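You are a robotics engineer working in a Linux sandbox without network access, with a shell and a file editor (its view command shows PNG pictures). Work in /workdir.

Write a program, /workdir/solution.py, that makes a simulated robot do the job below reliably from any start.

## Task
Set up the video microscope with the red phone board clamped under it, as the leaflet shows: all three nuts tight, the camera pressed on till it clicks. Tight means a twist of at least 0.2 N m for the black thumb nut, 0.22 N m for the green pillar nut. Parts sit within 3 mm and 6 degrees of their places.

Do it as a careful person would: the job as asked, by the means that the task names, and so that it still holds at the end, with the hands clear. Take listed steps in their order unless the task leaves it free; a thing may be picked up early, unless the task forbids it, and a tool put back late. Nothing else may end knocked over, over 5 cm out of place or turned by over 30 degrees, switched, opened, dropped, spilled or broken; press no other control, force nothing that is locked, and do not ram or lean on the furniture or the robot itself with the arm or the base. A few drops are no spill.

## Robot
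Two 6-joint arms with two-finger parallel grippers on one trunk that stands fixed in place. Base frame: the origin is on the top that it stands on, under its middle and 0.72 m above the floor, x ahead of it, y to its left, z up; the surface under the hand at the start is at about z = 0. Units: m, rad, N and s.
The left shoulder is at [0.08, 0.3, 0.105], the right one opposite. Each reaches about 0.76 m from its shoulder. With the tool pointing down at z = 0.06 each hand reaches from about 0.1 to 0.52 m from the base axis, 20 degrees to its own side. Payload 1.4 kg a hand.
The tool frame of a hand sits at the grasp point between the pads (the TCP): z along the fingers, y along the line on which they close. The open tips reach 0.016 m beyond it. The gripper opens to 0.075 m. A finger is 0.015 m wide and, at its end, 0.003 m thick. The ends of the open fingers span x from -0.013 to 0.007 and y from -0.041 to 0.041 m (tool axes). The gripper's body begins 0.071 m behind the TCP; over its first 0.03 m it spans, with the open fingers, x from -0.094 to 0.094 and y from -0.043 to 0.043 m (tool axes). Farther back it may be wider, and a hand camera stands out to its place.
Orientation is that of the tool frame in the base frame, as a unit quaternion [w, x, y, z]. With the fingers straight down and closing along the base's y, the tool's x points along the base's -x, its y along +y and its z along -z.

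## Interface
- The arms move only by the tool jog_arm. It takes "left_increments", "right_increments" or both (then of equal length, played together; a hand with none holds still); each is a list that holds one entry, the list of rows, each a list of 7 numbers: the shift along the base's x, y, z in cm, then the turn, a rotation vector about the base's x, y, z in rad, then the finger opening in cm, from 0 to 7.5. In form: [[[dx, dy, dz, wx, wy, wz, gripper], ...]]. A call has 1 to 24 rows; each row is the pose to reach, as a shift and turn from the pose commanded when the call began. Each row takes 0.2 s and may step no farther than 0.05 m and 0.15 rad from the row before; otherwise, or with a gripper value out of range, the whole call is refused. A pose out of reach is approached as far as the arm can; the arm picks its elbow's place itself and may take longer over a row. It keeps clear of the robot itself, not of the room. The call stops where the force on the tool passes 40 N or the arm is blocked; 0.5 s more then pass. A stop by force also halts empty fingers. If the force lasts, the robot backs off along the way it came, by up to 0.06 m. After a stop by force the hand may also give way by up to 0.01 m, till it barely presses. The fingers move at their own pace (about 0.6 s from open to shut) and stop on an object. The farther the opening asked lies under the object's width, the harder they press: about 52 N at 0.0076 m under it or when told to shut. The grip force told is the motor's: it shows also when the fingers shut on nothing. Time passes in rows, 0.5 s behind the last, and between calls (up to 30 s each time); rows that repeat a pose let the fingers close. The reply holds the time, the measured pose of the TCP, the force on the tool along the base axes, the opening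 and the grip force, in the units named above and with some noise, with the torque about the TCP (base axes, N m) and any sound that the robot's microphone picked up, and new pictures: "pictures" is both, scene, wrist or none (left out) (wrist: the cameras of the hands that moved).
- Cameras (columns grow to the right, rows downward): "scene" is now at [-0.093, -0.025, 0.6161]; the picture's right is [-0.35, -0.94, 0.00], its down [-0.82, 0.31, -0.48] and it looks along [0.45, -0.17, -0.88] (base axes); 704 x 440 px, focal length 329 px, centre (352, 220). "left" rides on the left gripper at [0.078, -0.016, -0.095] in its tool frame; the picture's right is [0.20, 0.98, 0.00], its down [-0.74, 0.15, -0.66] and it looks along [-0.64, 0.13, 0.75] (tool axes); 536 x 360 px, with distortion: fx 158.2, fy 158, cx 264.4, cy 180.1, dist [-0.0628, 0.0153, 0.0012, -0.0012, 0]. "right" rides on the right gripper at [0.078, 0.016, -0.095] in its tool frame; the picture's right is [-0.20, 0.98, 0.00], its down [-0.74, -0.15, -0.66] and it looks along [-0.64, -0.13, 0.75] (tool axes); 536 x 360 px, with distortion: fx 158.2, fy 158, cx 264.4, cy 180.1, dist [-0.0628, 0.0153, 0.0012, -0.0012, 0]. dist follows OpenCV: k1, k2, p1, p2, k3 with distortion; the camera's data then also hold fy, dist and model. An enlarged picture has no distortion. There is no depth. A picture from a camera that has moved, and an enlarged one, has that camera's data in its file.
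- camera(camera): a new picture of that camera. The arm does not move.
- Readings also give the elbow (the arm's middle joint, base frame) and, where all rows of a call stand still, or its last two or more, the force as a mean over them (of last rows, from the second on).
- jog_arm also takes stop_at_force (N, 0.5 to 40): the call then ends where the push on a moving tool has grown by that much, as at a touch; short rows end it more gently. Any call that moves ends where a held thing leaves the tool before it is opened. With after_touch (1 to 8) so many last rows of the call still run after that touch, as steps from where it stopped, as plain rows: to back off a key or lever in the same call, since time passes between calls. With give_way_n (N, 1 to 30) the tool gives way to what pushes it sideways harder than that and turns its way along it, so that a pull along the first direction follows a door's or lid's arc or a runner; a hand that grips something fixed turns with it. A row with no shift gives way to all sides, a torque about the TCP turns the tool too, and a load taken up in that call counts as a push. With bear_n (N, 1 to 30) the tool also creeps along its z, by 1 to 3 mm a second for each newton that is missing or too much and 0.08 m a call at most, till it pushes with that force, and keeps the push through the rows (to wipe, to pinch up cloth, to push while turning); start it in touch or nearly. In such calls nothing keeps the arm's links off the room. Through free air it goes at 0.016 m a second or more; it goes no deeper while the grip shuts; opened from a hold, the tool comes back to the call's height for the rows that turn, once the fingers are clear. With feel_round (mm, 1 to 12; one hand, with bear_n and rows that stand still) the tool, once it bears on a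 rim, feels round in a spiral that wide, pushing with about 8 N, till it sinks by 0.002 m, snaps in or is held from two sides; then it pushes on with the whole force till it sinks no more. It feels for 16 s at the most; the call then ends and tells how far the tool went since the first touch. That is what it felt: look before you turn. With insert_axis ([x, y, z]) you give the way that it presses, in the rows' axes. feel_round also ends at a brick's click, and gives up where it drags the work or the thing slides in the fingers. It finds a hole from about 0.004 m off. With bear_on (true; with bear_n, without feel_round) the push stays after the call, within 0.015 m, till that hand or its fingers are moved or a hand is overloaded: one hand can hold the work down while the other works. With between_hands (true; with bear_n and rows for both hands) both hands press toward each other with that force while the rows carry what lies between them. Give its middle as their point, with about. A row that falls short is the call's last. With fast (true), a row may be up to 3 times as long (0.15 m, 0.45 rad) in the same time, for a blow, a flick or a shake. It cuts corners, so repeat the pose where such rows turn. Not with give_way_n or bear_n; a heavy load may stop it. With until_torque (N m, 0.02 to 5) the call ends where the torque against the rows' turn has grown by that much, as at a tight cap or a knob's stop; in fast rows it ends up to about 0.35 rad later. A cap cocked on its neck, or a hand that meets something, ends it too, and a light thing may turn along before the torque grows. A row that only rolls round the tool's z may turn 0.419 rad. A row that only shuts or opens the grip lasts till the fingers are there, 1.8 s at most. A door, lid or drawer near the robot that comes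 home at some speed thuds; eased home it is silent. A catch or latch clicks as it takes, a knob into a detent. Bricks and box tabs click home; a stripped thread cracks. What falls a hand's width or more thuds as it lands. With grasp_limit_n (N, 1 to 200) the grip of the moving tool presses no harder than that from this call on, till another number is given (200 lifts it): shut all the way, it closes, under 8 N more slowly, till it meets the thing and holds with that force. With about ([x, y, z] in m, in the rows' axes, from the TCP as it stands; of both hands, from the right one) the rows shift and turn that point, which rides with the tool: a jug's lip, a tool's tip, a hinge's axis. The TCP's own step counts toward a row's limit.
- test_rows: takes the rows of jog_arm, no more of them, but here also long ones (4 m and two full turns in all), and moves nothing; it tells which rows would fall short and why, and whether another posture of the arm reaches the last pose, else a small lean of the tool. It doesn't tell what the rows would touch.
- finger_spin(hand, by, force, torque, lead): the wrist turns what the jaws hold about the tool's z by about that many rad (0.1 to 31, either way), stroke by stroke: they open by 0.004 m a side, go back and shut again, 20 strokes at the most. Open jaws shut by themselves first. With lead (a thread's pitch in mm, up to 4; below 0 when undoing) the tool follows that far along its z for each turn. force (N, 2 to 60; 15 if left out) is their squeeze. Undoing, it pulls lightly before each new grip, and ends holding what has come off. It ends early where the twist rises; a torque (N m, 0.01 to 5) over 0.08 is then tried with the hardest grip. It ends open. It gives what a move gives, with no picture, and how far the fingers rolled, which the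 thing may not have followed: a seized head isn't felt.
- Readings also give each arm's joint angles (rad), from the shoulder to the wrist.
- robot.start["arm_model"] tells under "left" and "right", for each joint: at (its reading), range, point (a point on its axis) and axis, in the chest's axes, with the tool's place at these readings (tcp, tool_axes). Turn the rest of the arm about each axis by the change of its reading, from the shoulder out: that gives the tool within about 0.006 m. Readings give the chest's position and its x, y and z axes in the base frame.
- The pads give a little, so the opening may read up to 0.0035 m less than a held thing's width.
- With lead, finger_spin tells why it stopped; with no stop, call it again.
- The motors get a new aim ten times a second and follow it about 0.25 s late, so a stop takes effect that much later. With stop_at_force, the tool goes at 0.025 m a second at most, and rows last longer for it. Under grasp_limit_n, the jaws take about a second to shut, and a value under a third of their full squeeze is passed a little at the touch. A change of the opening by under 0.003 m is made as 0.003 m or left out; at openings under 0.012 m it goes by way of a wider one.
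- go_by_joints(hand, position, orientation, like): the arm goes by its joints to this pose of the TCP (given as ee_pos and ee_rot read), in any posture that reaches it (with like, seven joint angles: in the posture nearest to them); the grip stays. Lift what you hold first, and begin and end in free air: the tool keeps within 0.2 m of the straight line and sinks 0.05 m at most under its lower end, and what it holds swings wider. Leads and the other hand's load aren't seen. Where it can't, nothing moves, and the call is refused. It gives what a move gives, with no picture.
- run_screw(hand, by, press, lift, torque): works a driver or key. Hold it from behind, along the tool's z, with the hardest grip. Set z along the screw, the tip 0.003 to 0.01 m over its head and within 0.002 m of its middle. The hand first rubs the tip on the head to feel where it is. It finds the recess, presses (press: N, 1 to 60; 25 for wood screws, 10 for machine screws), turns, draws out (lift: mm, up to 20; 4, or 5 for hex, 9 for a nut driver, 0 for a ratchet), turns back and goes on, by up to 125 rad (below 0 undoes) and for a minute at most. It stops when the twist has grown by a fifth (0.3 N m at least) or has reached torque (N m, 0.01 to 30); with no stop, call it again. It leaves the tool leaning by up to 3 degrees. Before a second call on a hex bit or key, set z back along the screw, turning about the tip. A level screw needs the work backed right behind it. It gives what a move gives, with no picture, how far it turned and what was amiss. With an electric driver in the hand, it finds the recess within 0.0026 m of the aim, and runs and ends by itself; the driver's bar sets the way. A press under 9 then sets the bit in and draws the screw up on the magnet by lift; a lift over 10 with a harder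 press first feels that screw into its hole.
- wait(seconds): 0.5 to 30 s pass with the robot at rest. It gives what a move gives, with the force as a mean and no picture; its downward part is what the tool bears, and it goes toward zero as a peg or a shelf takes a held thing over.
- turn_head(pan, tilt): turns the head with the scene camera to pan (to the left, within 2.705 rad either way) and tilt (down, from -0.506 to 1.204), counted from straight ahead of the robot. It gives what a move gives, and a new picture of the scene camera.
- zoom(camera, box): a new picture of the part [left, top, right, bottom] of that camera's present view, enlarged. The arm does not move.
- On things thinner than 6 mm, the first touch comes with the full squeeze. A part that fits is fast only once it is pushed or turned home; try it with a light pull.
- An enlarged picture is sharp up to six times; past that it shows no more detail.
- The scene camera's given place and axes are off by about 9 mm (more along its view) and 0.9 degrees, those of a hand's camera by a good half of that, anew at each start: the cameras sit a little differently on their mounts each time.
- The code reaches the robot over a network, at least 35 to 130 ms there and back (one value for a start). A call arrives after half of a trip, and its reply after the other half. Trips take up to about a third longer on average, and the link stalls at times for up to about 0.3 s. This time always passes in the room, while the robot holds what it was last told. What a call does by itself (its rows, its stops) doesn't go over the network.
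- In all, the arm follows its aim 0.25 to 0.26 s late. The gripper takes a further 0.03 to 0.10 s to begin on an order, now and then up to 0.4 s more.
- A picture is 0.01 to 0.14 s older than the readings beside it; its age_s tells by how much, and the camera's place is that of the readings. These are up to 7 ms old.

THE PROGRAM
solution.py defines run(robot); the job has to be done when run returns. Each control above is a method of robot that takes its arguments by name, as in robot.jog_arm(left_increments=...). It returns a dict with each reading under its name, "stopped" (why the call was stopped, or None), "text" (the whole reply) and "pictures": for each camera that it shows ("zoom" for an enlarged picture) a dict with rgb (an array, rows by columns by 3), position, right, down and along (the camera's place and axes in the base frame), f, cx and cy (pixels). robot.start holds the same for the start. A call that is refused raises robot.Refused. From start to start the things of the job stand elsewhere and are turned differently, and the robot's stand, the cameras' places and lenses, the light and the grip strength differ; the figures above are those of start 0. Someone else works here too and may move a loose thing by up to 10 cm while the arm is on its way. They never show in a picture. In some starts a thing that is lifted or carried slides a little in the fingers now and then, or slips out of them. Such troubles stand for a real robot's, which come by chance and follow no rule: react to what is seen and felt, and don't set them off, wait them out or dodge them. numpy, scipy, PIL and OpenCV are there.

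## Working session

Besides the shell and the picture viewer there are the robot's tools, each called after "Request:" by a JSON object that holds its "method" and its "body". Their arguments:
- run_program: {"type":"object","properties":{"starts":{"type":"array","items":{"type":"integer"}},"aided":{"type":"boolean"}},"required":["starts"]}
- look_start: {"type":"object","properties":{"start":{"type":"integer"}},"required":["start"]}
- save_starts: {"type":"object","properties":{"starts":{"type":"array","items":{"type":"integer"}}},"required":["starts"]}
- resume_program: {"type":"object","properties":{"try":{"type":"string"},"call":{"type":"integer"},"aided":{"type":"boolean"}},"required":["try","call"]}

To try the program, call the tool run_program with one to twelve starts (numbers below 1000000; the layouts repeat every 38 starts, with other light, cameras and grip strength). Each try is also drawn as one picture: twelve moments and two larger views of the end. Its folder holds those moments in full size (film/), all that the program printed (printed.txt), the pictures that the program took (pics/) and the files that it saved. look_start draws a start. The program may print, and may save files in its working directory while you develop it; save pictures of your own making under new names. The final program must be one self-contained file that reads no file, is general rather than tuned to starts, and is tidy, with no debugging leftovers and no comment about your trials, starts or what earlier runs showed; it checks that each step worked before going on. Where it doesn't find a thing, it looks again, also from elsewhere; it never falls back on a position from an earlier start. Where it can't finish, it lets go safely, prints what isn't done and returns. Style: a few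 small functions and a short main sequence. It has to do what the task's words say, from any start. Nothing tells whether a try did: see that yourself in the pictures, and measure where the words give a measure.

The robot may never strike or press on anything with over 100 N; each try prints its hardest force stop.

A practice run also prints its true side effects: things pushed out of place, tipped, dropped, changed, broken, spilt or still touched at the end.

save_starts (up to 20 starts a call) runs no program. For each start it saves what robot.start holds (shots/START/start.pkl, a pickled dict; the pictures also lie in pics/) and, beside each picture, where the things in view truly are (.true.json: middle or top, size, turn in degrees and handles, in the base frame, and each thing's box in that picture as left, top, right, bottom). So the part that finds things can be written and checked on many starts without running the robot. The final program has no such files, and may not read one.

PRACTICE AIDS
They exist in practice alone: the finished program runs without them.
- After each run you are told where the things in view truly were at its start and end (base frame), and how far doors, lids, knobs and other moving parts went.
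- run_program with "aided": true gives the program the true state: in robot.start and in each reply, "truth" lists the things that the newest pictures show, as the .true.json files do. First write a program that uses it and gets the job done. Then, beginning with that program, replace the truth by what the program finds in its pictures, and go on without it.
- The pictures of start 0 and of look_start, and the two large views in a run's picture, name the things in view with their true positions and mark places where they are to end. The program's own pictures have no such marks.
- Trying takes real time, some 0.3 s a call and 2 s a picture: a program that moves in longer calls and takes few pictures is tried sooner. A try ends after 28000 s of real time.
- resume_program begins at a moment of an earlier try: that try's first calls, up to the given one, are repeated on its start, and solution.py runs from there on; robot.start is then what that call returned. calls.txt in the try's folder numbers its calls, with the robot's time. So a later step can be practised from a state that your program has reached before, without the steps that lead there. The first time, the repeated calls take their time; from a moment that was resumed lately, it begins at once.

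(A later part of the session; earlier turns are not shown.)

View /workdir/m.png

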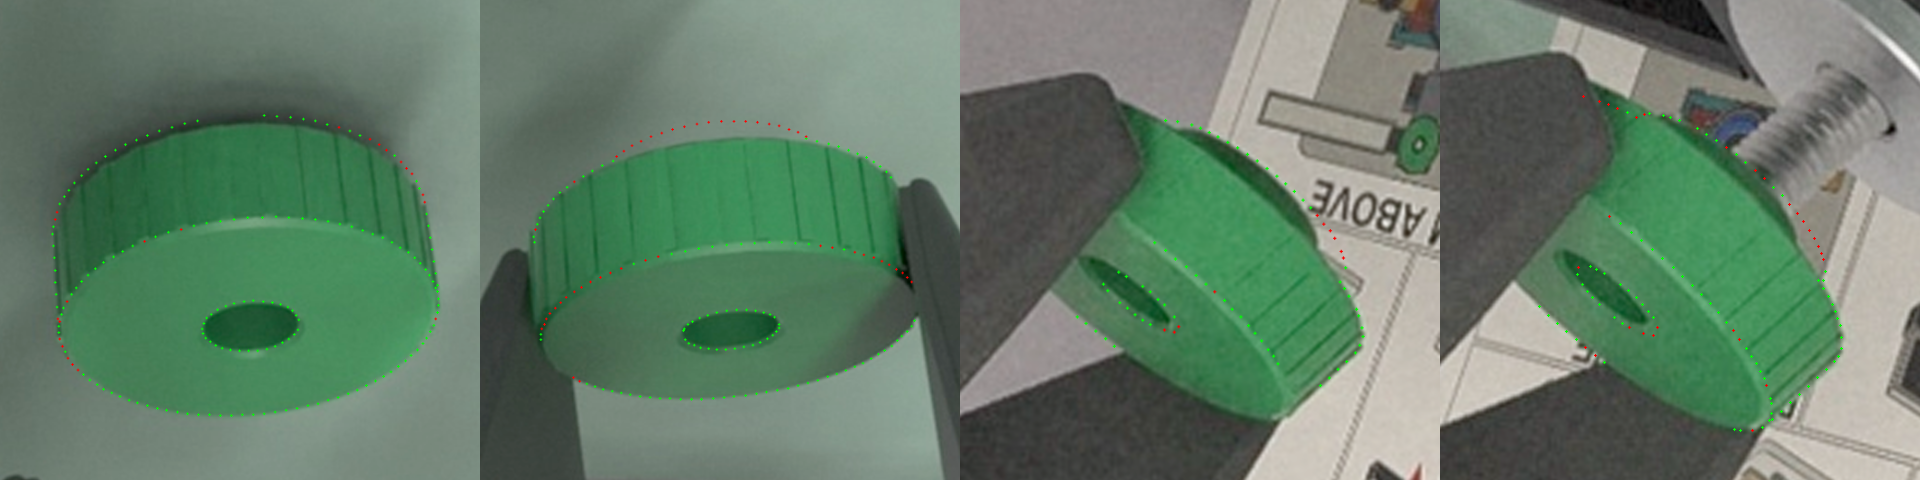

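```bash
cd /workdir; wc dev/src/*; cat dev/src/00_base.py dev/src/10_solid.py dev/src/15_models.py
```

```text
   106    366   2498 dev/src/00_base.py
   127    877   6679 dev/src/10_solid.py
   114    991   7133 dev/src/15_models.py
   166   1240   9572 dev/src/20_vision.py
   139   1031   8797 dev/src/25_search.py
    49    332   2086 dev/src/30_kin.py
    87    412   3270 dev/src/40_belief.py
   264   1621  12890 dev/src/50_arm.py
   246   1481  12961 dev/src/60_bench.py
   335   2330  16958 dev/src/70_plan.py
   192   1178   9559 dev/src/80_survey.py
   290   1754  13766 dev/src/85_skills.py
   113    400   3827 dev/src/90_main.py
  2228  14013 109996 total
"""Sets up the video microscope as its leaflet shows.

Every part has a small solid model. Its place is found by fitting that model's edges to enlarged pictures, both
where it lies and in the fingers, and it is then steered onto its seat relative to the stand seen in the same view.
Lengths are in mm, angles in rad; poses are 4 x 4 matrices in the base frame.
"""
import math
from contextlib import contextmanager, suppress
from dataclasses import dataclass, replace
from functools import lru_cache
from itertools import islice, product

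import cv2
import numpy as np
from scipy import ndimage
from scipy.sparse.csgraph import dijkstra
from scipy.spatial.transform import Rotation

PI = math.pi
UP = np.array([0.0, 0.0, 1.0])


class Trouble(Exception):
    """A step did not work out."""


class Hopeless(Exception):
    """The job cannot go on."""


# ---------------------------------------------------------------- poses

def rx(a):
    c, s = math.cos(a), math.sin(a)
    return np.array([[1, 0, 0], [0, c, -s], [0, s, c]])


def ry(a):
    c, s = math.cos(a), math.sin(a)
    return np.array([[c, 0, s], [0, 1, 0], [-s, 0, c]])


def rz(a):
    c, s = math.cos(a), math.sin(a)
    return np.array([[c, -s, 0], [s, c, 0], [0, 0, 1]])


def rot(vector):
    return cv2.Rodrigues(np.array(vector, float))[0]


def rotvec(R):
    return Rotation.from_matrix(R).as_rotvec()


def pose(p=(0, 0, 0), R=None):
    T = np.eye(4)
    T[:3, 3] = p
    if R is not None:
        T[:3, :3] = R
    return T


def inv(T):
    return pose(-T[:3, :3].T @ T[:3, 3], T[:3, :3].T)


def apply(T, points):
    return np.asarray(points) @ T[:3, :3].T + T[:3, 3]


def moved(T, d):
    """T shifted by d[:3] and turned about its own origin by d[3:], both in the axes that T is given in."""
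    return pose(T[:3, 3] + d[:3], rot(d[3:]) @ T[:3, :3])


def gap(A, B):
    """The move that takes A to B."""
    return np.r_[B[:3, 3] - A[:3, 3], rotvec(B[:3, :3] @ A[:3, :3].T)]


def lifted(T, height):
    return pose(T[:3, 3] + UP * height, T[:3, :3])


def yaw_of(T):
    return math.atan2(T[1, 0] - T[0, 1], T[0, 0] + T[1, 1])


def levelled(T, like):
    """The pose like, shifted and turned on the level to where T is."""
    return pose((*T[:2, 3], like[2, 3]), rz(yaw_of(T @ inv(like))) @ like[:3, :3])


def norm(v):
    return float(np.linalg.norm(v))


def unit(v):
    return v / np.maximum(np.linalg.norm(v, axis=-1, keepdims=True), 1e-9)


def dots(a, b):
    return np.einsum('...i,...i->...', a, b)


# ---------------------------------------------------------------- solids

def rect(x0, x1, y0, y1, radius=0.0):
    """A rectangle's outline, anticlockwise, with corners of that radius."""
    x0, x1 = sorted((x0, x1))
    y0, y1 = sorted((y0, y1))
    arc = np.linspace(0, PI / 2, 5 if radius > 3 else 4 if radius else 1)
    corners = (x1 - radius, y1 - radius), (x0 + radius, y1 - radius), (x0 + radius, y0 + radius), (x1 - radius, y0 + radius)
    return np.array([(x + radius * math.cos(a + k * PI / 2), y + radius * math.sin(a + k * PI / 2))
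                     for k, (x, y) in enumerate(corners) for a in arc])


def square(side, radius=0.0, x=0.0):
    return rect(x - side / 2, x + side / 2, -side / 2, side / 2, radius)


def disc(radius, x=0.0, y=0.0):
    count = 16 if radius < 6 else 32
    a = np.arange(count) * 2 * PI / count
    return np.c_[np.cos(a), np.sin(a)] * radius * (1 + (PI / count) ** 2 / 3) + (x, y)


class Solid:
    """A convex block between two heights, with holes (outline, floor height) going down from its top."""

    def __init__(self, outline, z0, z1, colour, top=None, holes=(), fillet=0.0, at=None, edges=True, metal=False):
        self.at = np.eye(4) if at is None else at
        self.colour, self.fillet, self.metal, self.rims = np.array(colour, float), fillet, metal, []
        self.corners, self.planes = self.block(outline, outline if top is None else top, z0, z1, 1)
        self.holes = [self.block(hole, hole, floor, z1, -1, floor <= z0)[1] for hole, floor in holes]
        self.middle = (self.corners.max(0) + self.corners.min(0)) / 2
        self.radius = np.linalg.norm(self.corners - self.middle, axis=1).max()
        if not edges:
            self.rims = []

    def block(self, lower, upper, z0, z1, sign, through=True):
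        """Corners and planes of the block (sign 1) or of a hole (-1); its edges are added to self.rims."""
        lo, hi = (apply(self.at, np.c_[outline, np.full(len(outline), z)]) for outline, z in ((lower, z0), (upper, z1)))
        lo_next, hi_next = np.roll(lo, -1, 0), np.roll(hi, -1, 0)
        sides = unit(np.cross(hi_next - lo, hi - lo_next))
        up = np.tile(self.at[:3, 2], (len(lo), 1))
        self.rims.append((hi, hi_next, up, sign * sides))
        if through:
            self.rims.append((lo, lo_next, -up, sign * sides))
        if sign > 0:
            self.rims.append((lo, hi, sides, np.roll(sides, 1, 0)))
        normals = np.r_[sides, up[:1], -up[:1]]
        extra = 0.01 * (sign < 0)
        return np.r_[lo, hi], (normals, np.r_[dots(sides, lo + hi_next) / 2, up[0] @ hi[0] + extra, extra - up[0] @ lo[0]])

    def hit(self, origin, rays):
        """Depth, surface normal and whether that is inside a hole, for rays from one origin."""
        def span(planes):
            normals, offsets = planes
            slope = rays @ normals.T
            t = (offsets - normals @ origin) / np.where(np.abs(slope) < 1e-9, 1e-9, slope)
            enter, leave = np.where(slope < 0, t, -np.inf), np.where(slope >= 0, t, np.inf)
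            return enter.max(1), leave.min(1), normals[enter.argmax(1)], normals[leave.argmin(1)]

        near, far, normal, _ = span(self.planes)
        inner = np.zeros(len(rays), bool)
        for hole in self.holes:
            enter, leave, _, wall = span(hole)
            inside = (enter <= near) & (near < leave)
            near, normal, inner = np.where(inside, leave, near), np.where(inside[:, None], -wall, normal), inner | inside
        return np.where((near < far) & (near > 0), near, np.inf), normal, inner


class Shape:
    """A thing made of solids, with points spread along all their edges."""

    def __init__(self, solids, spacing=1.2):
        self.solids = solids
        self.corners = np.concatenate([s.corners for s in solids])
        self.lo, self.hi = self.corners.min(0), self.corners.max(0)
        self.middle, self.radius = (self.lo + self.hi) / 2, norm(self.hi - self.lo) / 2
        self.centres, self.radii = np.array([s.middle for s in solids]), np.array([s.radius for s in solids])
        self.normals, self.offsets = (np.concatenate(column) for column in zip(*[s.planes for s in solids]))
        self.starts = np.cumsum([0] + [len(s.planes[1]) for s in solids[:-1]])
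        rims = [(*rim, np.full(len(rim[0]), s.fillet), np.full(len(rim[0]), s.metal)) for s in solids for rim in s.rims]
        if rims:
            a, b, n1, n2, fillet, metal = (np.concatenate(column) for column in zip(*rims))
            length = np.linalg.norm(b - a, axis=1)
            count = np.clip(length / spacing + 0.637, 1, 48).astype(int)
            edge = np.repeat(np.arange(len(a)), count)
            share = (np.arange(len(edge)) - np.repeat(np.cumsum(count) - count, count) + 0.5) / count[edge]
            self.points = a[edge] + (b - a)[edge] * share[:, None]
            self.along, self.n1, self.n2 = unit(b - a)[edge], n1[edge], n2[edge]
            self.fillet, self.metal, self.length = fillet[edge], metal[edge], (length / count)[edge]
            self.sketch = self.points[::len(self.points) // 70 + 1]

    def distance(self, points):
        """How far the points are from it at least; its holes count as filled."""
        return np.maximum.reduceat(points @ self.normals.T - self.offsets, self.starts, axis=1).min(1)


class Zone:
    """All within a radius of the stretch from a to b, which lies along an axis."""

    def __init__(self, a, b, radius):
        self.ends, self.radius, self.lo, self.hi = (a, b), radius, np.subtract(a, radius), np.add(b, radius)

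    def distance(self, points):
        return np.linalg.norm(points - np.clip(points, *self.ends), axis=1) - self.radius


TABLE_COLOUR = np.array([134.0, 158.0, 149.0])


def cast(scene, origin, rays):
    """Depth, rough colour and index in the scene (a list of (shape, pose); -1 is the table) that the rays meet."""
    depth, colour = np.full(len(rays), np.inf), np.tile(TABLE_COLOUR, (len(rays), 1))
    owner = np.full(len(rays), -1)
    for index, (shape, T) in enumerate(scene):
        o, d = (origin - T[:3, 3]) @ T[:3, :3], rays @ T[:3, :3]
        toward = shape.centres - o
        near = (d @ toward.T) ** 2 > dots(toward, toward) - shape.radii ** 2
        for k in np.flatnonzero(near.any(0)):
            rows = np.flatnonzero(near[:, k])
            t, normal, inner = shape.solids[k].hit(o, d[rows])
            first = t < depth[rows]
            shade = (0.58 + 0.42 * (normal[first] @ T[2, :3])) * np.where(inner[first], 0.6, 1)
            rows = rows[first]
            depth[rows], colour[rows], owner[rows] = t[first], shape.solids[k].colour * shade[:, None], index
    return depth, colour, owner


# ---------------------------------------------------------------- the kit

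WHITE, BLACK, STEEL, GREY = (228, 230, 230), (62, 62, 68), (185, 188, 194), (118, 125, 145)
TEAL, RED, GOLD, ORANGE = (60, 160, 175), (160, 65, 65), (215, 185, 90), (210, 110, 55)
GREEN, BLUE, YELLOW, BRIGHT = (40, 140, 72), (30, 72, 158), (235, 215, 95), (250, 255, 255)
PILLAR_X, PILLAR_TOP, STUD_Y, STUD_TOP = 83.0, 199.0, 66.0, 46.5


def corner_guides(inner, outer, start, z0, z1, colour):
    """The four L-shaped guides round a seat."""
    legs = (inner[0], outer[0], start[1], outer[1]), (start[0], outer[0], inner[1], outer[1])
    return [Solid(rect(sx * x0, sx * x1, sy * y0, sy * y1), z0, z1, colour, fillet=0.3)
            for sx in (1, -1) for sy in (1, -1) for x0, x1, y0, y1 in legs]


def pin(radius, x, y, z0, z1):
    return Solid(disc(radius, x, y), z0, z1, STEEL, edges=False)


def sleeve(height, colour):
    return Solid(square(30, 2), 0, height, colour, holes=[(square(20.5), 0)], fillet=0.1)


def nut(radius, hub, bore, colour):
    return Shape([Solid(disc(radius), 5, 15, colour, holes=[(disc(bore), 0)], fillet=0.3), Solid(disc(hub), 0, 5, colour)])


def stand_shape():
    """Its origin is on the table under the middle of the board's seat, and x points at the pillar."""
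    solids = [Solid(rect(-55, 105, -100, 100, 10), 0, 16, WHITE, fillet=1.5),
              *corner_guides((29.2, 52.7), (31.5, 55.5), (16.5, 40.5), 16, 20.6, BLACK),
              Solid(square(20, 0, PILLAR_X), 16, 172, (235, 238, 242), metal=True),
              Solid(square(20, 0, PILLAR_X), 172, 177, (200, 203, 210), top=square(14, 0, PILLAR_X), edges=False),
              pin(4, PILLAR_X, 0, 177, PILLAR_TOP)]
    for side in (1, -1):
        solids += [Solid(rect(-10, 10, 57.1 * side, 90 * side), 16, 22.6, BLACK, fillet=0.3),
                   pin(3, 0, STUD_Y * side, 22.6, STUD_TOP), pin(2.5, 0, 83 * side, 22.6, 30)]
    return Shape(solids)


STAND = stand_shape()
CRADLE = Shape([Solid(rect(-28, 28, -52, 52, 3), 0, 5, TEAL, fillet=0.3),
                *corner_guides((20.25, 46.2), (23.4, 49.4), (13.3, 39.2), 5, 7, TEAL)])
BOARD = Shape([Solid(rect(-19.9, 19.9, -46, 46, 1.5), 0, 1.7, RED, fillet=0.2), Solid(rect(-14.3, 15.1, 11.7, 35.5), 1.7, 2.6, STEEL),
               Solid(rect(2.5, 15.2, -12.3, 6.6), 1.7, 2.6, STEEL), Solid(rect(-12.8, 1.4, -30.4, -15.9), 1.7, 2.2, BLACK)])
CLAMP = Shape([Solid(rect(-10, 10, -25, 24), 0, 8, GOLD, holes=[(disc(3.6), 0), (disc(3, 0, 17), 0)], fillet=0.3)])
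THUMB_NUT, PILLAR_NUT = nut(13.1, 8, 3.3, BLACK), nut(17.1, 11, 4.3, GREEN)
LONG_SPACER, SHORT_SPACER = Shape([sleeve(55, BLACK)]), Shape([sleeve(20, ORANGE)])
WASHER = Shape([Solid(disc(16), 0, 5, (195, 198, 208), holes=[(disc(4.6), 0)], fillet=0.3)])
LAMP = Shape([sleeve(22, WHITE), Solid(rect(-56, -15, -8, 8), 0, 12, WHITE, fillet=0.8),
              Solid(disc(29, -PILLAR_X), 0, 16, WHITE, holes=[(disc(18.9, -PILLAR_X), 0)], fillet=0.5),
              Solid(disc(26.9, -PILLAR_X), 16, 16.2, YELLOW, holes=[(disc(20.9, -PILLAR_X), 16)])])
FOCUS_ARM = Shape([sleeve(40, GREY), Solid(rect(-42, -15, -13, 13), 0, 40, GREY, fillet=1.5),
                   Solid(rect(-60, -42, -9, 9), 0, 18, GREY, fillet=0.5),
                   Solid(disc(26, -PILLAR_X), 0, 18, GREY, holes=[(disc(18.4, -PILLAR_X), 0)], fillet=0.1),
                   Solid(disc(12), -25, 25, BLACK, at=pose((-29, 0, 22), rx(PI / 2)))])
BRACKET = Shape([sleeve(24, BLACK), Solid(rect(-8, 8, -26, -15), 0, 24, BLACK, fillet=0.5),
                 Solid(rect(-10.4, 10.4, -143, -26), 0, 24, BLACK, holes=[(rect(-7.6, 7.6, -140, -28.6), 5)], fillet=0.3)])
LENS = Shape([Solid(disc(18), 0, 35, BLACK), Solid(disc(22), 35, 66.8, BLACK), Solid(disc(22), 66.8, 69.4, BRIGHT),
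              Solid(disc(22), 69.4, 75.5, BLACK, fillet=0.3), Solid(disc(12.4), 75.5, 84, BLACK),
              Solid(disc(12.4), 84, 86, STEEL, top=disc(9.7)), Solid(disc(9), 86, 86.1, (45, 55, 125))])
CAMERA = Shape([Solid(disc(22), 0, 26.1, BLUE), Solid(disc(22), 26.1, 27.6, BRIGHT), Solid(disc(22), 27.6, 36, BLUE),
                Solid(disc(22), 36, 40, BLUE, top=disc(19)), Solid(disc(12), 40, 40.1, (80, 80, 88))])
MONITOR = Shape([Solid(rect(-7, 7, -55, 55), 0, 78, WHITE, fillet=2, metal=True), Solid(rect(-7.2, -7, -48.8, 48.8), 23.9, 73.7, (55, 65, 62))])
BLOCK = Shape([Solid(rect(-13, 13, -42, 42, 3), 0, 8, BLACK, fillet=0.5)])
HOLDER = Shape([Solid(rect(-18, 18, -40, 40, 2), 0, 4, BLACK, fillet=0.4),
                *[Solid(rect(7.7 * side, 11 * side, -35, 35), 4, 17, BLACK, fillet=0.4) for side in (1, -1)]])


# ---------------------------------------------------------------- the robot's own shape

FINGER = np.array([[-62, -95, 3.5, 30], [-45, -59.5, 3, 21.9], [-10.9, -27.8, 0.4, 7.8], [16, -5.3, 0, 3.2]])
FINGER_EDGE, TIP = 7.0, 16.0        # FINGER's rows: z, least x, inner and outer face; its other edge is straight


@lru_cache(maxsize=64)
def fingers(opening, grown=0.0):
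    """The two fingers in the tool frame."""
    solids = []
    for side in (1, -1):
        levels = [rect(x - grown, FINGER_EDGE + grown, side * (opening / 2 + inner), side * (opening / 2 + outer + grown))
                  for _, x, inner, outer in FINGER]
        solids += [Solid(levels[k], FINGER[k, 0], FINGER[k + 1, 0] + grown * (k == 2), (50, 50, 54), top=levels[k + 1],
                         fillet=0.8, edges=k > 0 and not grown) for k in range(3)]
    return Shape(solids)


def bar(radius, z0, z1, x=0.0, y=0.0, at=None):
    return Solid(square(2 * radius, radius / 2) + (x, y), z0, z1, BLACK, at=at, edges=False)


PALM = Shape([Solid(rect(-99, 9, -48, 48), -112, -60, BLACK, edges=False), bar(33, -170, -112, -44), bar(44, -255, -165, -44),
              Solid(rect(9, 100, -28, 28), -122, -97, BLACK, edges=False)])
UPPER_LINK, FORE_LINK = Shape([bar(36, -32, 190), bar(50, 190, 305)]), Shape([bar(36, -25, 285, -55)])
FOOT = Shape([bar(40, 0, 135), Solid(rect(-37, 37, -101, 101), 0, 8, BLACK, edges=False)])
FOOT_ZONE, COLUMN_ZONE = Zone((0, -68, 42), (0, 68, 42), 42), Zone((0, 0, 60), (0, 0, 100), 58)    # the robot keeps out of these
MAST = Shape([bar(54, 0, 15), bar(38, 15, 70), bar(24, 50, 560, at=pose(R=ry(-0.31)))]), pose((14, 0, 0))


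@lru_cache(maxsize=64)
def hand_balls(opening, camera_y):
    """Balls (x, y, z, radius) that fill the gripper and its camera, in the tool frame."""
    balls = []
    for z in (14.4, 9, 2, -6, -15, -25, -37, -50):
        x, inner, outer = (np.interp(z, FINGER[:, 0], FINGER[:, k]) for k in (1, 2, 3))
        r = (outer - inner) / 2
        balls += [(u, side * (opening / 2 + inner + r), z, r) for side in (1, -1)
                  for u in np.linspace(x + r, FINGER_EDGE - r, 3 if z > 0 else 5)]
    balls += [(x, y, -77, 15) for x in np.linspace(-82, -8, 5) for y in (-30, -10, 10, 30)]
    balls += [(x, side * (opening / 2 + 16), -64, 12) for x in (-83, -44, -5) for side in (1, -1)]
    balls += [(-44, 0, -112, 32), (-44, 0, -145, 32), (-82, 0, -102, 14), (-44, 0, -180, 44)]
    return np.array(balls + [(79, camera_y, -97, 13), (92, camera_y, -117, 13), (58, camera_y / 2, -110, 14), (26, 0, -110, 14)])
```

```bash
cd /workdir; cat dev/src/20_vision.py dev/src/40_belief.py
```

```text
# ---------------------------------------------------------------- fitting models to pictures

def told_pose(picture):
    """Where the robot says that the picture was taken from."""
    return pose(1000 * np.array(picture['position']), rot(rotvec(np.array([picture['right'], picture['down'], picture['along']]).T)))


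class View:
    """An undistorted picture and the pose T of its camera."""

    def __init__(self, picture, T=None):
        self.f, self.centre = picture['f'], np.array([picture['cx'], picture['cy']]) - 0.5
        self.told = told_pose(picture)
        self.T = self.told if T is None else T
        self.rgb, self.size = picture['rgb'], np.array(picture['rgb'].shape[1::-1])

    def project(self, points):
        v = (points - self.T[:3, 3]) @ self.T[:3, :3]
        return self.f * v[..., :2] / np.maximum(v[..., 2:], 1e-3) + self.centre

    def rays(self, pixels):
        v = (np.asarray(pixels, float) - self.centre) / self.f
        return unit(np.concatenate([v, np.ones_like(v[..., :1])], -1)) @ self.T[:3, :3].T

    def on_level(self, pixels, z):
        rays = self.rays(pixels)
        return self.T[:3, 3] + rays * (z - self.T[2, 3]) / np.minimum(rays[..., 2:], -1e-3)

    def scale(self, point):
        """Pixels per mm at that point."""
        return self.f / max((point - self.T[:3, 3]) @ self.T[:3, 2], 20.0)

    def inside(self, pixels, margin=3):
        return ((pixels > margin) & (pixels < self.size - 1 - margin)).all(-1)

    def colours(self, pixels, blur=0.7):
        """The blurred picture's colours at a table of pixels."""
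        at = np.clip(pixels, 0, self.size - 1)
        lo, hi = np.maximum(at.min((0, 1)) - 3 * blur - 2, 0).astype(int), (at.max((0, 1)) + 3 * blur + 3).astype(int)
        crop = cv2.GaussianBlur(self.rgb[lo[1]:hi[1], lo[0]:hi[0]].astype(np.float32), (0, 0), blur)
        return cv2.remap(crop, (at - lo).astype(np.float32), None, cv2.INTER_LINEAR, borderMode=cv2.BORDER_REPLICATE)


class Edges:
    """Those edge points of a shape at pose T that the view should show, and the change of colour across each."""

    def __init__(self, view, shape, T, others=(), most=420):
        eye = apply(inv(T), view.T[:3, 3])
        sight = unit(shape.points - eye)
        front1, front2 = dots(sight, shape.n1) < 0, dots(sight, shape.n2) < 0
        outline = front1 != front2
        clear = (shape.points[:, 2] > 0.2) | (T[2, 3] > 9.5) | (T[2, 2] < 0.9)        # a contact shadow blurs the foot of what rests
        rows = np.flatnonzero(clear & (outline | (front1 & (dots(shape.n1, shape.n2) < 0.85))))
        rows = rows[view.inside(view.project(apply(T, shape.points[rows])), 4)]
        reach = np.cumsum(shape.length[rows] * np.linalg.norm(np.cross(shape.along[rows], sight[rows]), axis=1))
        step = max(3.0 / view.scale(apply(T, shape.middle)), reach[-1] / (2 * most) if len(rows) else 0)
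        rows = rows[np.diff(reach // step, prepend=0) > 0]
        both = shape.n1[rows] + shape.n2[rows]
        grazed = unit(np.cross(shape.along[rows], sight[rows]))
        grazed = np.where(outline[rows, None], grazed * np.sign(dots(grazed, both))[:, None], unit(both))
        rounding = shape.fillet[rows, None] * (grazed - both / (1 + dots(shape.n1[rows], shape.n2[rows]))[:, None])
        sharp = apply(T, shape.points[rows])
        pixels = view.project(sharp)
        tangent = unit(view.project(sharp + 0.1 * shape.along[rows] @ T[:3, :3].T) - pixels)
        normal = tangent[:, ::-1] * (1, -1)
        rays = view.rays(np.concatenate([pixels, pixels + 1.6 * normal, pixels - 1.6 * normal]))
        depth, colour, owner = (a.reshape(3, len(rows), *a.shape[1:]) for a in cast([(shape, T), *others], view.T[:3, 3], rays))
        distance = np.linalg.norm(sharp - view.T[:3, 3], axis=1)
        hidden = (depth[0] < distance - 0.6) | ((owner[1:] > 0) & (depth[1:] < distance - 3)).any(0)
        change = colour[1] - colour[2]
        metal = (shape.metal & outline)[rows]
        plain = metal | (np.linalg.norm(change, axis=1) > 0.16 * colour[1:].mean((0, 2)) + 8)
        keep = ~hidden & plain & (owner[1:] == 0).any(0)
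        self.view, self.rows, self.normal, self.change = view, rows[keep], normal[keep], change[keep]
        self.local, self.metal = (shape.points[rows] + rounding)[keep], metal[keep]

    def match(self, steps):
        """How far these steps of colour across the edges go the expected way; round what shines any way will do."""
        along = np.maximum(dots(steps, unit(self.change)[:, None]), 0)
        return np.where(self.metal[:, None], np.linalg.norm(steps, axis=2), along)

    def jacobian(self, T):
        """Pixels of the points, and how they shift across their edges as T is moved."""
        view, points = self.view, apply(T, self.local)
        v = (points - view.T[:3, 3]) @ view.T[:3, :3]
        slope = np.c_[self.normal, -dots(self.normal, v[:, :2]) / v[:, 2]] * view.f / v[:, 2:] @ view.T[:3, :3].T
        return view.project(points), np.c_[slope, np.cross(points - T[:3, 3], slope)]

    def response(self, pixels, half, blur):
        """How much the picture looks like the expected edge at pixels (points x places x 2); may exceed 1."""
        across = half * self.normal[:, None]
        a, b = self.view.colours(pixels + across, blur), self.view.colours(pixels - across, blur)
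        return self.match(a - b) ** 2 / (np.linalg.norm(a - b, axis=2) + 1e-3) / (6 + 0.075 * (a + b).mean(2))

    def peaks(self, T, reach):
        """Offsets across each edge at which the picture has an edge like it, and their weights."""
        pixels, _ = self.jacobian(T)
        steps = np.arange(-reach, reach + 1.0)
        line = pixels[:, None] + steps[None, :, None] * self.normal[:, None]
        sideways = (self.normal[:, ::-1] * (1.5, -1.5))[:, None]
        profile = sum(np.split(self.view.colours(np.concatenate([line - sideways, line, line + sideways])), 3)) / 3
        slope = profile[:, 2:] - profile[:, :-2]
        along = self.match(slope)
        left, mid, right = along[:, :-2], along[:, 1:-1], along[:, 2:]
        strength = mid ** 2 / (np.linalg.norm(slope[:, 1:-1], axis=2) + 1e-3) / (5 + 0.1 * profile[:, 2:-2].mean(2))
        weight = np.where((mid >= left) & (mid > right), strength ** 2 / (1 + strength ** 2), 0)
        offset = steps[2:-2] + np.clip((right - left) / (2 * (2 * mid - left - right) + 1e-6), -0.5, 0.5)
        best = np.argsort(-weight, axis=1)[:, :5]
        return pixels, np.take_along_axis(offset, best, 1), np.take_along_axis(weight, best, 1)


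@dataclass
class Fit:
    T: np.ndarray
    score: float = 0.0                                      # share of the expected edges that were found
    count: int = 0                                          # edge points in sight
    middle: np.ndarray = None                               # where those lie
    info: np.ndarray = None                                 # inverse covariance from the picture
    pull: np.ndarray = None                                 # info times the move that the picture alone asks for


def search_near(view, shape, T, cov, others):
    """The best pose on a grid over what cov allows round T, and the grid's step in pixels."""
    edges = Edges(view, shape, T, others, most=45)
    if len(edges.local) < 6:
        return T, 0.0
    root = np.linalg.cholesky(cov)
    _, sizes, ways = np.linalg.svd(edges.jacobian(T)[1] @ root / math.sqrt(len(edges.local)), full_matrices=False)
    step = 2.5
    while np.prod(2 * np.round(3.2 * sizes / step) + 1) > 4000:
        step *= 1.2
    grid = np.meshgrid(*[np.arange(-n, n + 1) * step / max(size, 1e-6) for size in sizes for n in [round(3.2 * size / step)]])
    grid = np.stack(grid, -1).reshape(-1, 6)
    moves, points = grid @ ways @ root.T, apply(T, edges.local)[:, None]
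    response = edges.response(view.project(points + moves[:, :3] + np.cross(moves[:, 3:], points - T[:3, 3])), 0.7 * step, round(step) / 2)
    best = np.argmax((response ** 2 / (1 + response ** 2)).mean(0) - 0.006 * dots(grid, grid))
    return moved(T, moves[best]), step


def refine(view, shape, T, prior, cov, others=(), reaches=(10, 5)):
    """Moves T till the shape's edges lie on those of the picture; prior and cov tell what was known before."""
    stiffness = np.linalg.inv(cov)
    for reach in reaches:
        edges = Edges(view, shape, T, others)
        if len(edges.local) < 6:
            return Fit(T)
        (_, offset, weight), J, move = edges.peaks(T, reach + 2), edges.jacobian(T)[1], np.zeros(6)
        noise = (0.3 ** 2 + (0.08 * view.scale(apply(T, edges.local.mean(0)))) ** 2) * max(1, len(J) / 25)
        for sigma in np.geomspace(max(reach / 2.5, 1.2), 0.9, 7):
            miss = offset - (J @ move)[:, None]
            like = weight * np.exp(-0.5 * (miss / sigma) ** 2)
            share = like / (like.sum(1, keepdims=True) + 0.12) / (noise * sigma)
            info, pull = (J.T * share.sum(1)) @ J, J.T @ (share * miss).sum(1)
            step = np.linalg.solve(info + stiffness, pull + stiffness @ (gap(T, prior) - move))
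            move += step
        T = moved(T, move)
    support = np.minimum((weight * np.exp(-0.5 * (miss / 1.3) ** 2)).max(1) / 0.6, 1)
    return Fit(T, float(support.mean()), len(support), apply(T, edges.local.mean(0)), info, pull - info @ step)


def locate(view, shape, T, cov, others):
    """Fits the shape to the picture, wherever cov allows it to be round T."""
    start, step = search_near(view, shape, T, cov, others)
    return refine(view, shape, start, T, cov, others, (round(2 * step) + 2, 5))


# ---------------------------------------------------------------- what is known, and how well

def lever(r):
    """Turns a rigid move about one point into the same move about a point r farther on."""
    return np.block([[np.eye(3), np.cross(r, np.eye(3))], [np.zeros((3, 3)), np.eye(3)]])


def both(R):
    return np.kron(np.eye(2), R)


def spread(shift, turn):
    """The covariance of a move with those errors, each one number or three."""
    return np.diag(np.r_[np.broadcast_to(shift, 3), np.broadcast_to(turn, 3)] ** 2)


class Belief:
    """A Kalman filter over the errors of the joint readings, of the cameras' mounts and of all things' poses."""
    SIZE = 6 * 32

    def __init__(self):
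        self.P, self.owners, self.used = np.zeros((self.SIZE, self.SIZE)), [], 0

    def claim(self, owner, cov):
        slot = slice(self.used, self.used + len(cov))
        self.P[slot, slot], self.used = cov, slot.stop
        self.owners.append(owner)
        return slot

    def observe(self, H, info, pull):
        """Takes in a measurement of H x, given as its information and that times its deviation."""
        gain = self.P @ H.T @ np.linalg.inv(np.eye(len(H)) + info @ H @ self.P @ H.T)
        change = gain @ pull
        self.P = self.P - gain @ info @ H @ self.P
        self.P = (self.P + self.P.T) / 2
        for owner in self.owners:
            owner.nudge(change[owner.slot])

    def fade(self, slot, kept, cov):
        """Keeps only that share of what is known in the slot, and adds new doubt."""
        self.P[slot] *= np.reshape(kept, (-1, 1))
        self.P[:, slot] *= kept
        self.P[slot, slot] += cov


class Frame:
    """An uncertain pose that rides on a parent frame (None: the base)."""

    def __init__(self, belief, parent, local, cov):
        self.belief, self.parent, self.local, self.slot = belief, parent, local, belief.claim(self, cov)

    @property
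    def T(self):
        return self.local if self.parent is None else self.parent.T @ self.local

    def nudge(self, change):
        self.local = moved(self.local, change)

    def slope(self, other=None):
        """How its pose moves with each of the filter's unknowns, in the base frame or as seen from another."""
        H = np.zeros((6, Belief.SIZE))
        H[:, self.slot] = np.eye(6) if self.parent is None else both(self.parent.T[:3, :3])
        for frame, sign in ((self.parent, 1), (other, -1)):
            if frame is not None:
                H += sign * lever(self.T[:3, 3] - frame.T[:3, 3]) @ frame.slope()
        return H

    def doubt(self, other=None):
        H = self.slope(other)
        return H @ self.belief.P @ H.T

    def loosen(self, cov):
        self.belief.fade(self.slot, 1.0, cov)

    def put(self, parent, T, cov):
        """Forgets where it was."""
        self.parent, self.local = parent, T if parent is None else inv(parent.T) @ T
        self.belief.fade(self.slot, 0.0, cov)

    def attach(self, parent):
        """From now on it rides on that frame."""
        back, A = np.eye(4) if parent is None else inv(parent.T), np.eye(Belief.SIZE)
        A[self.slot] = both(back[:3, :3]) @ self.slope(parent)
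        self.belief.P = A @ self.belief.P @ A.T
        self.parent, self.local = parent, back @ self.T
```

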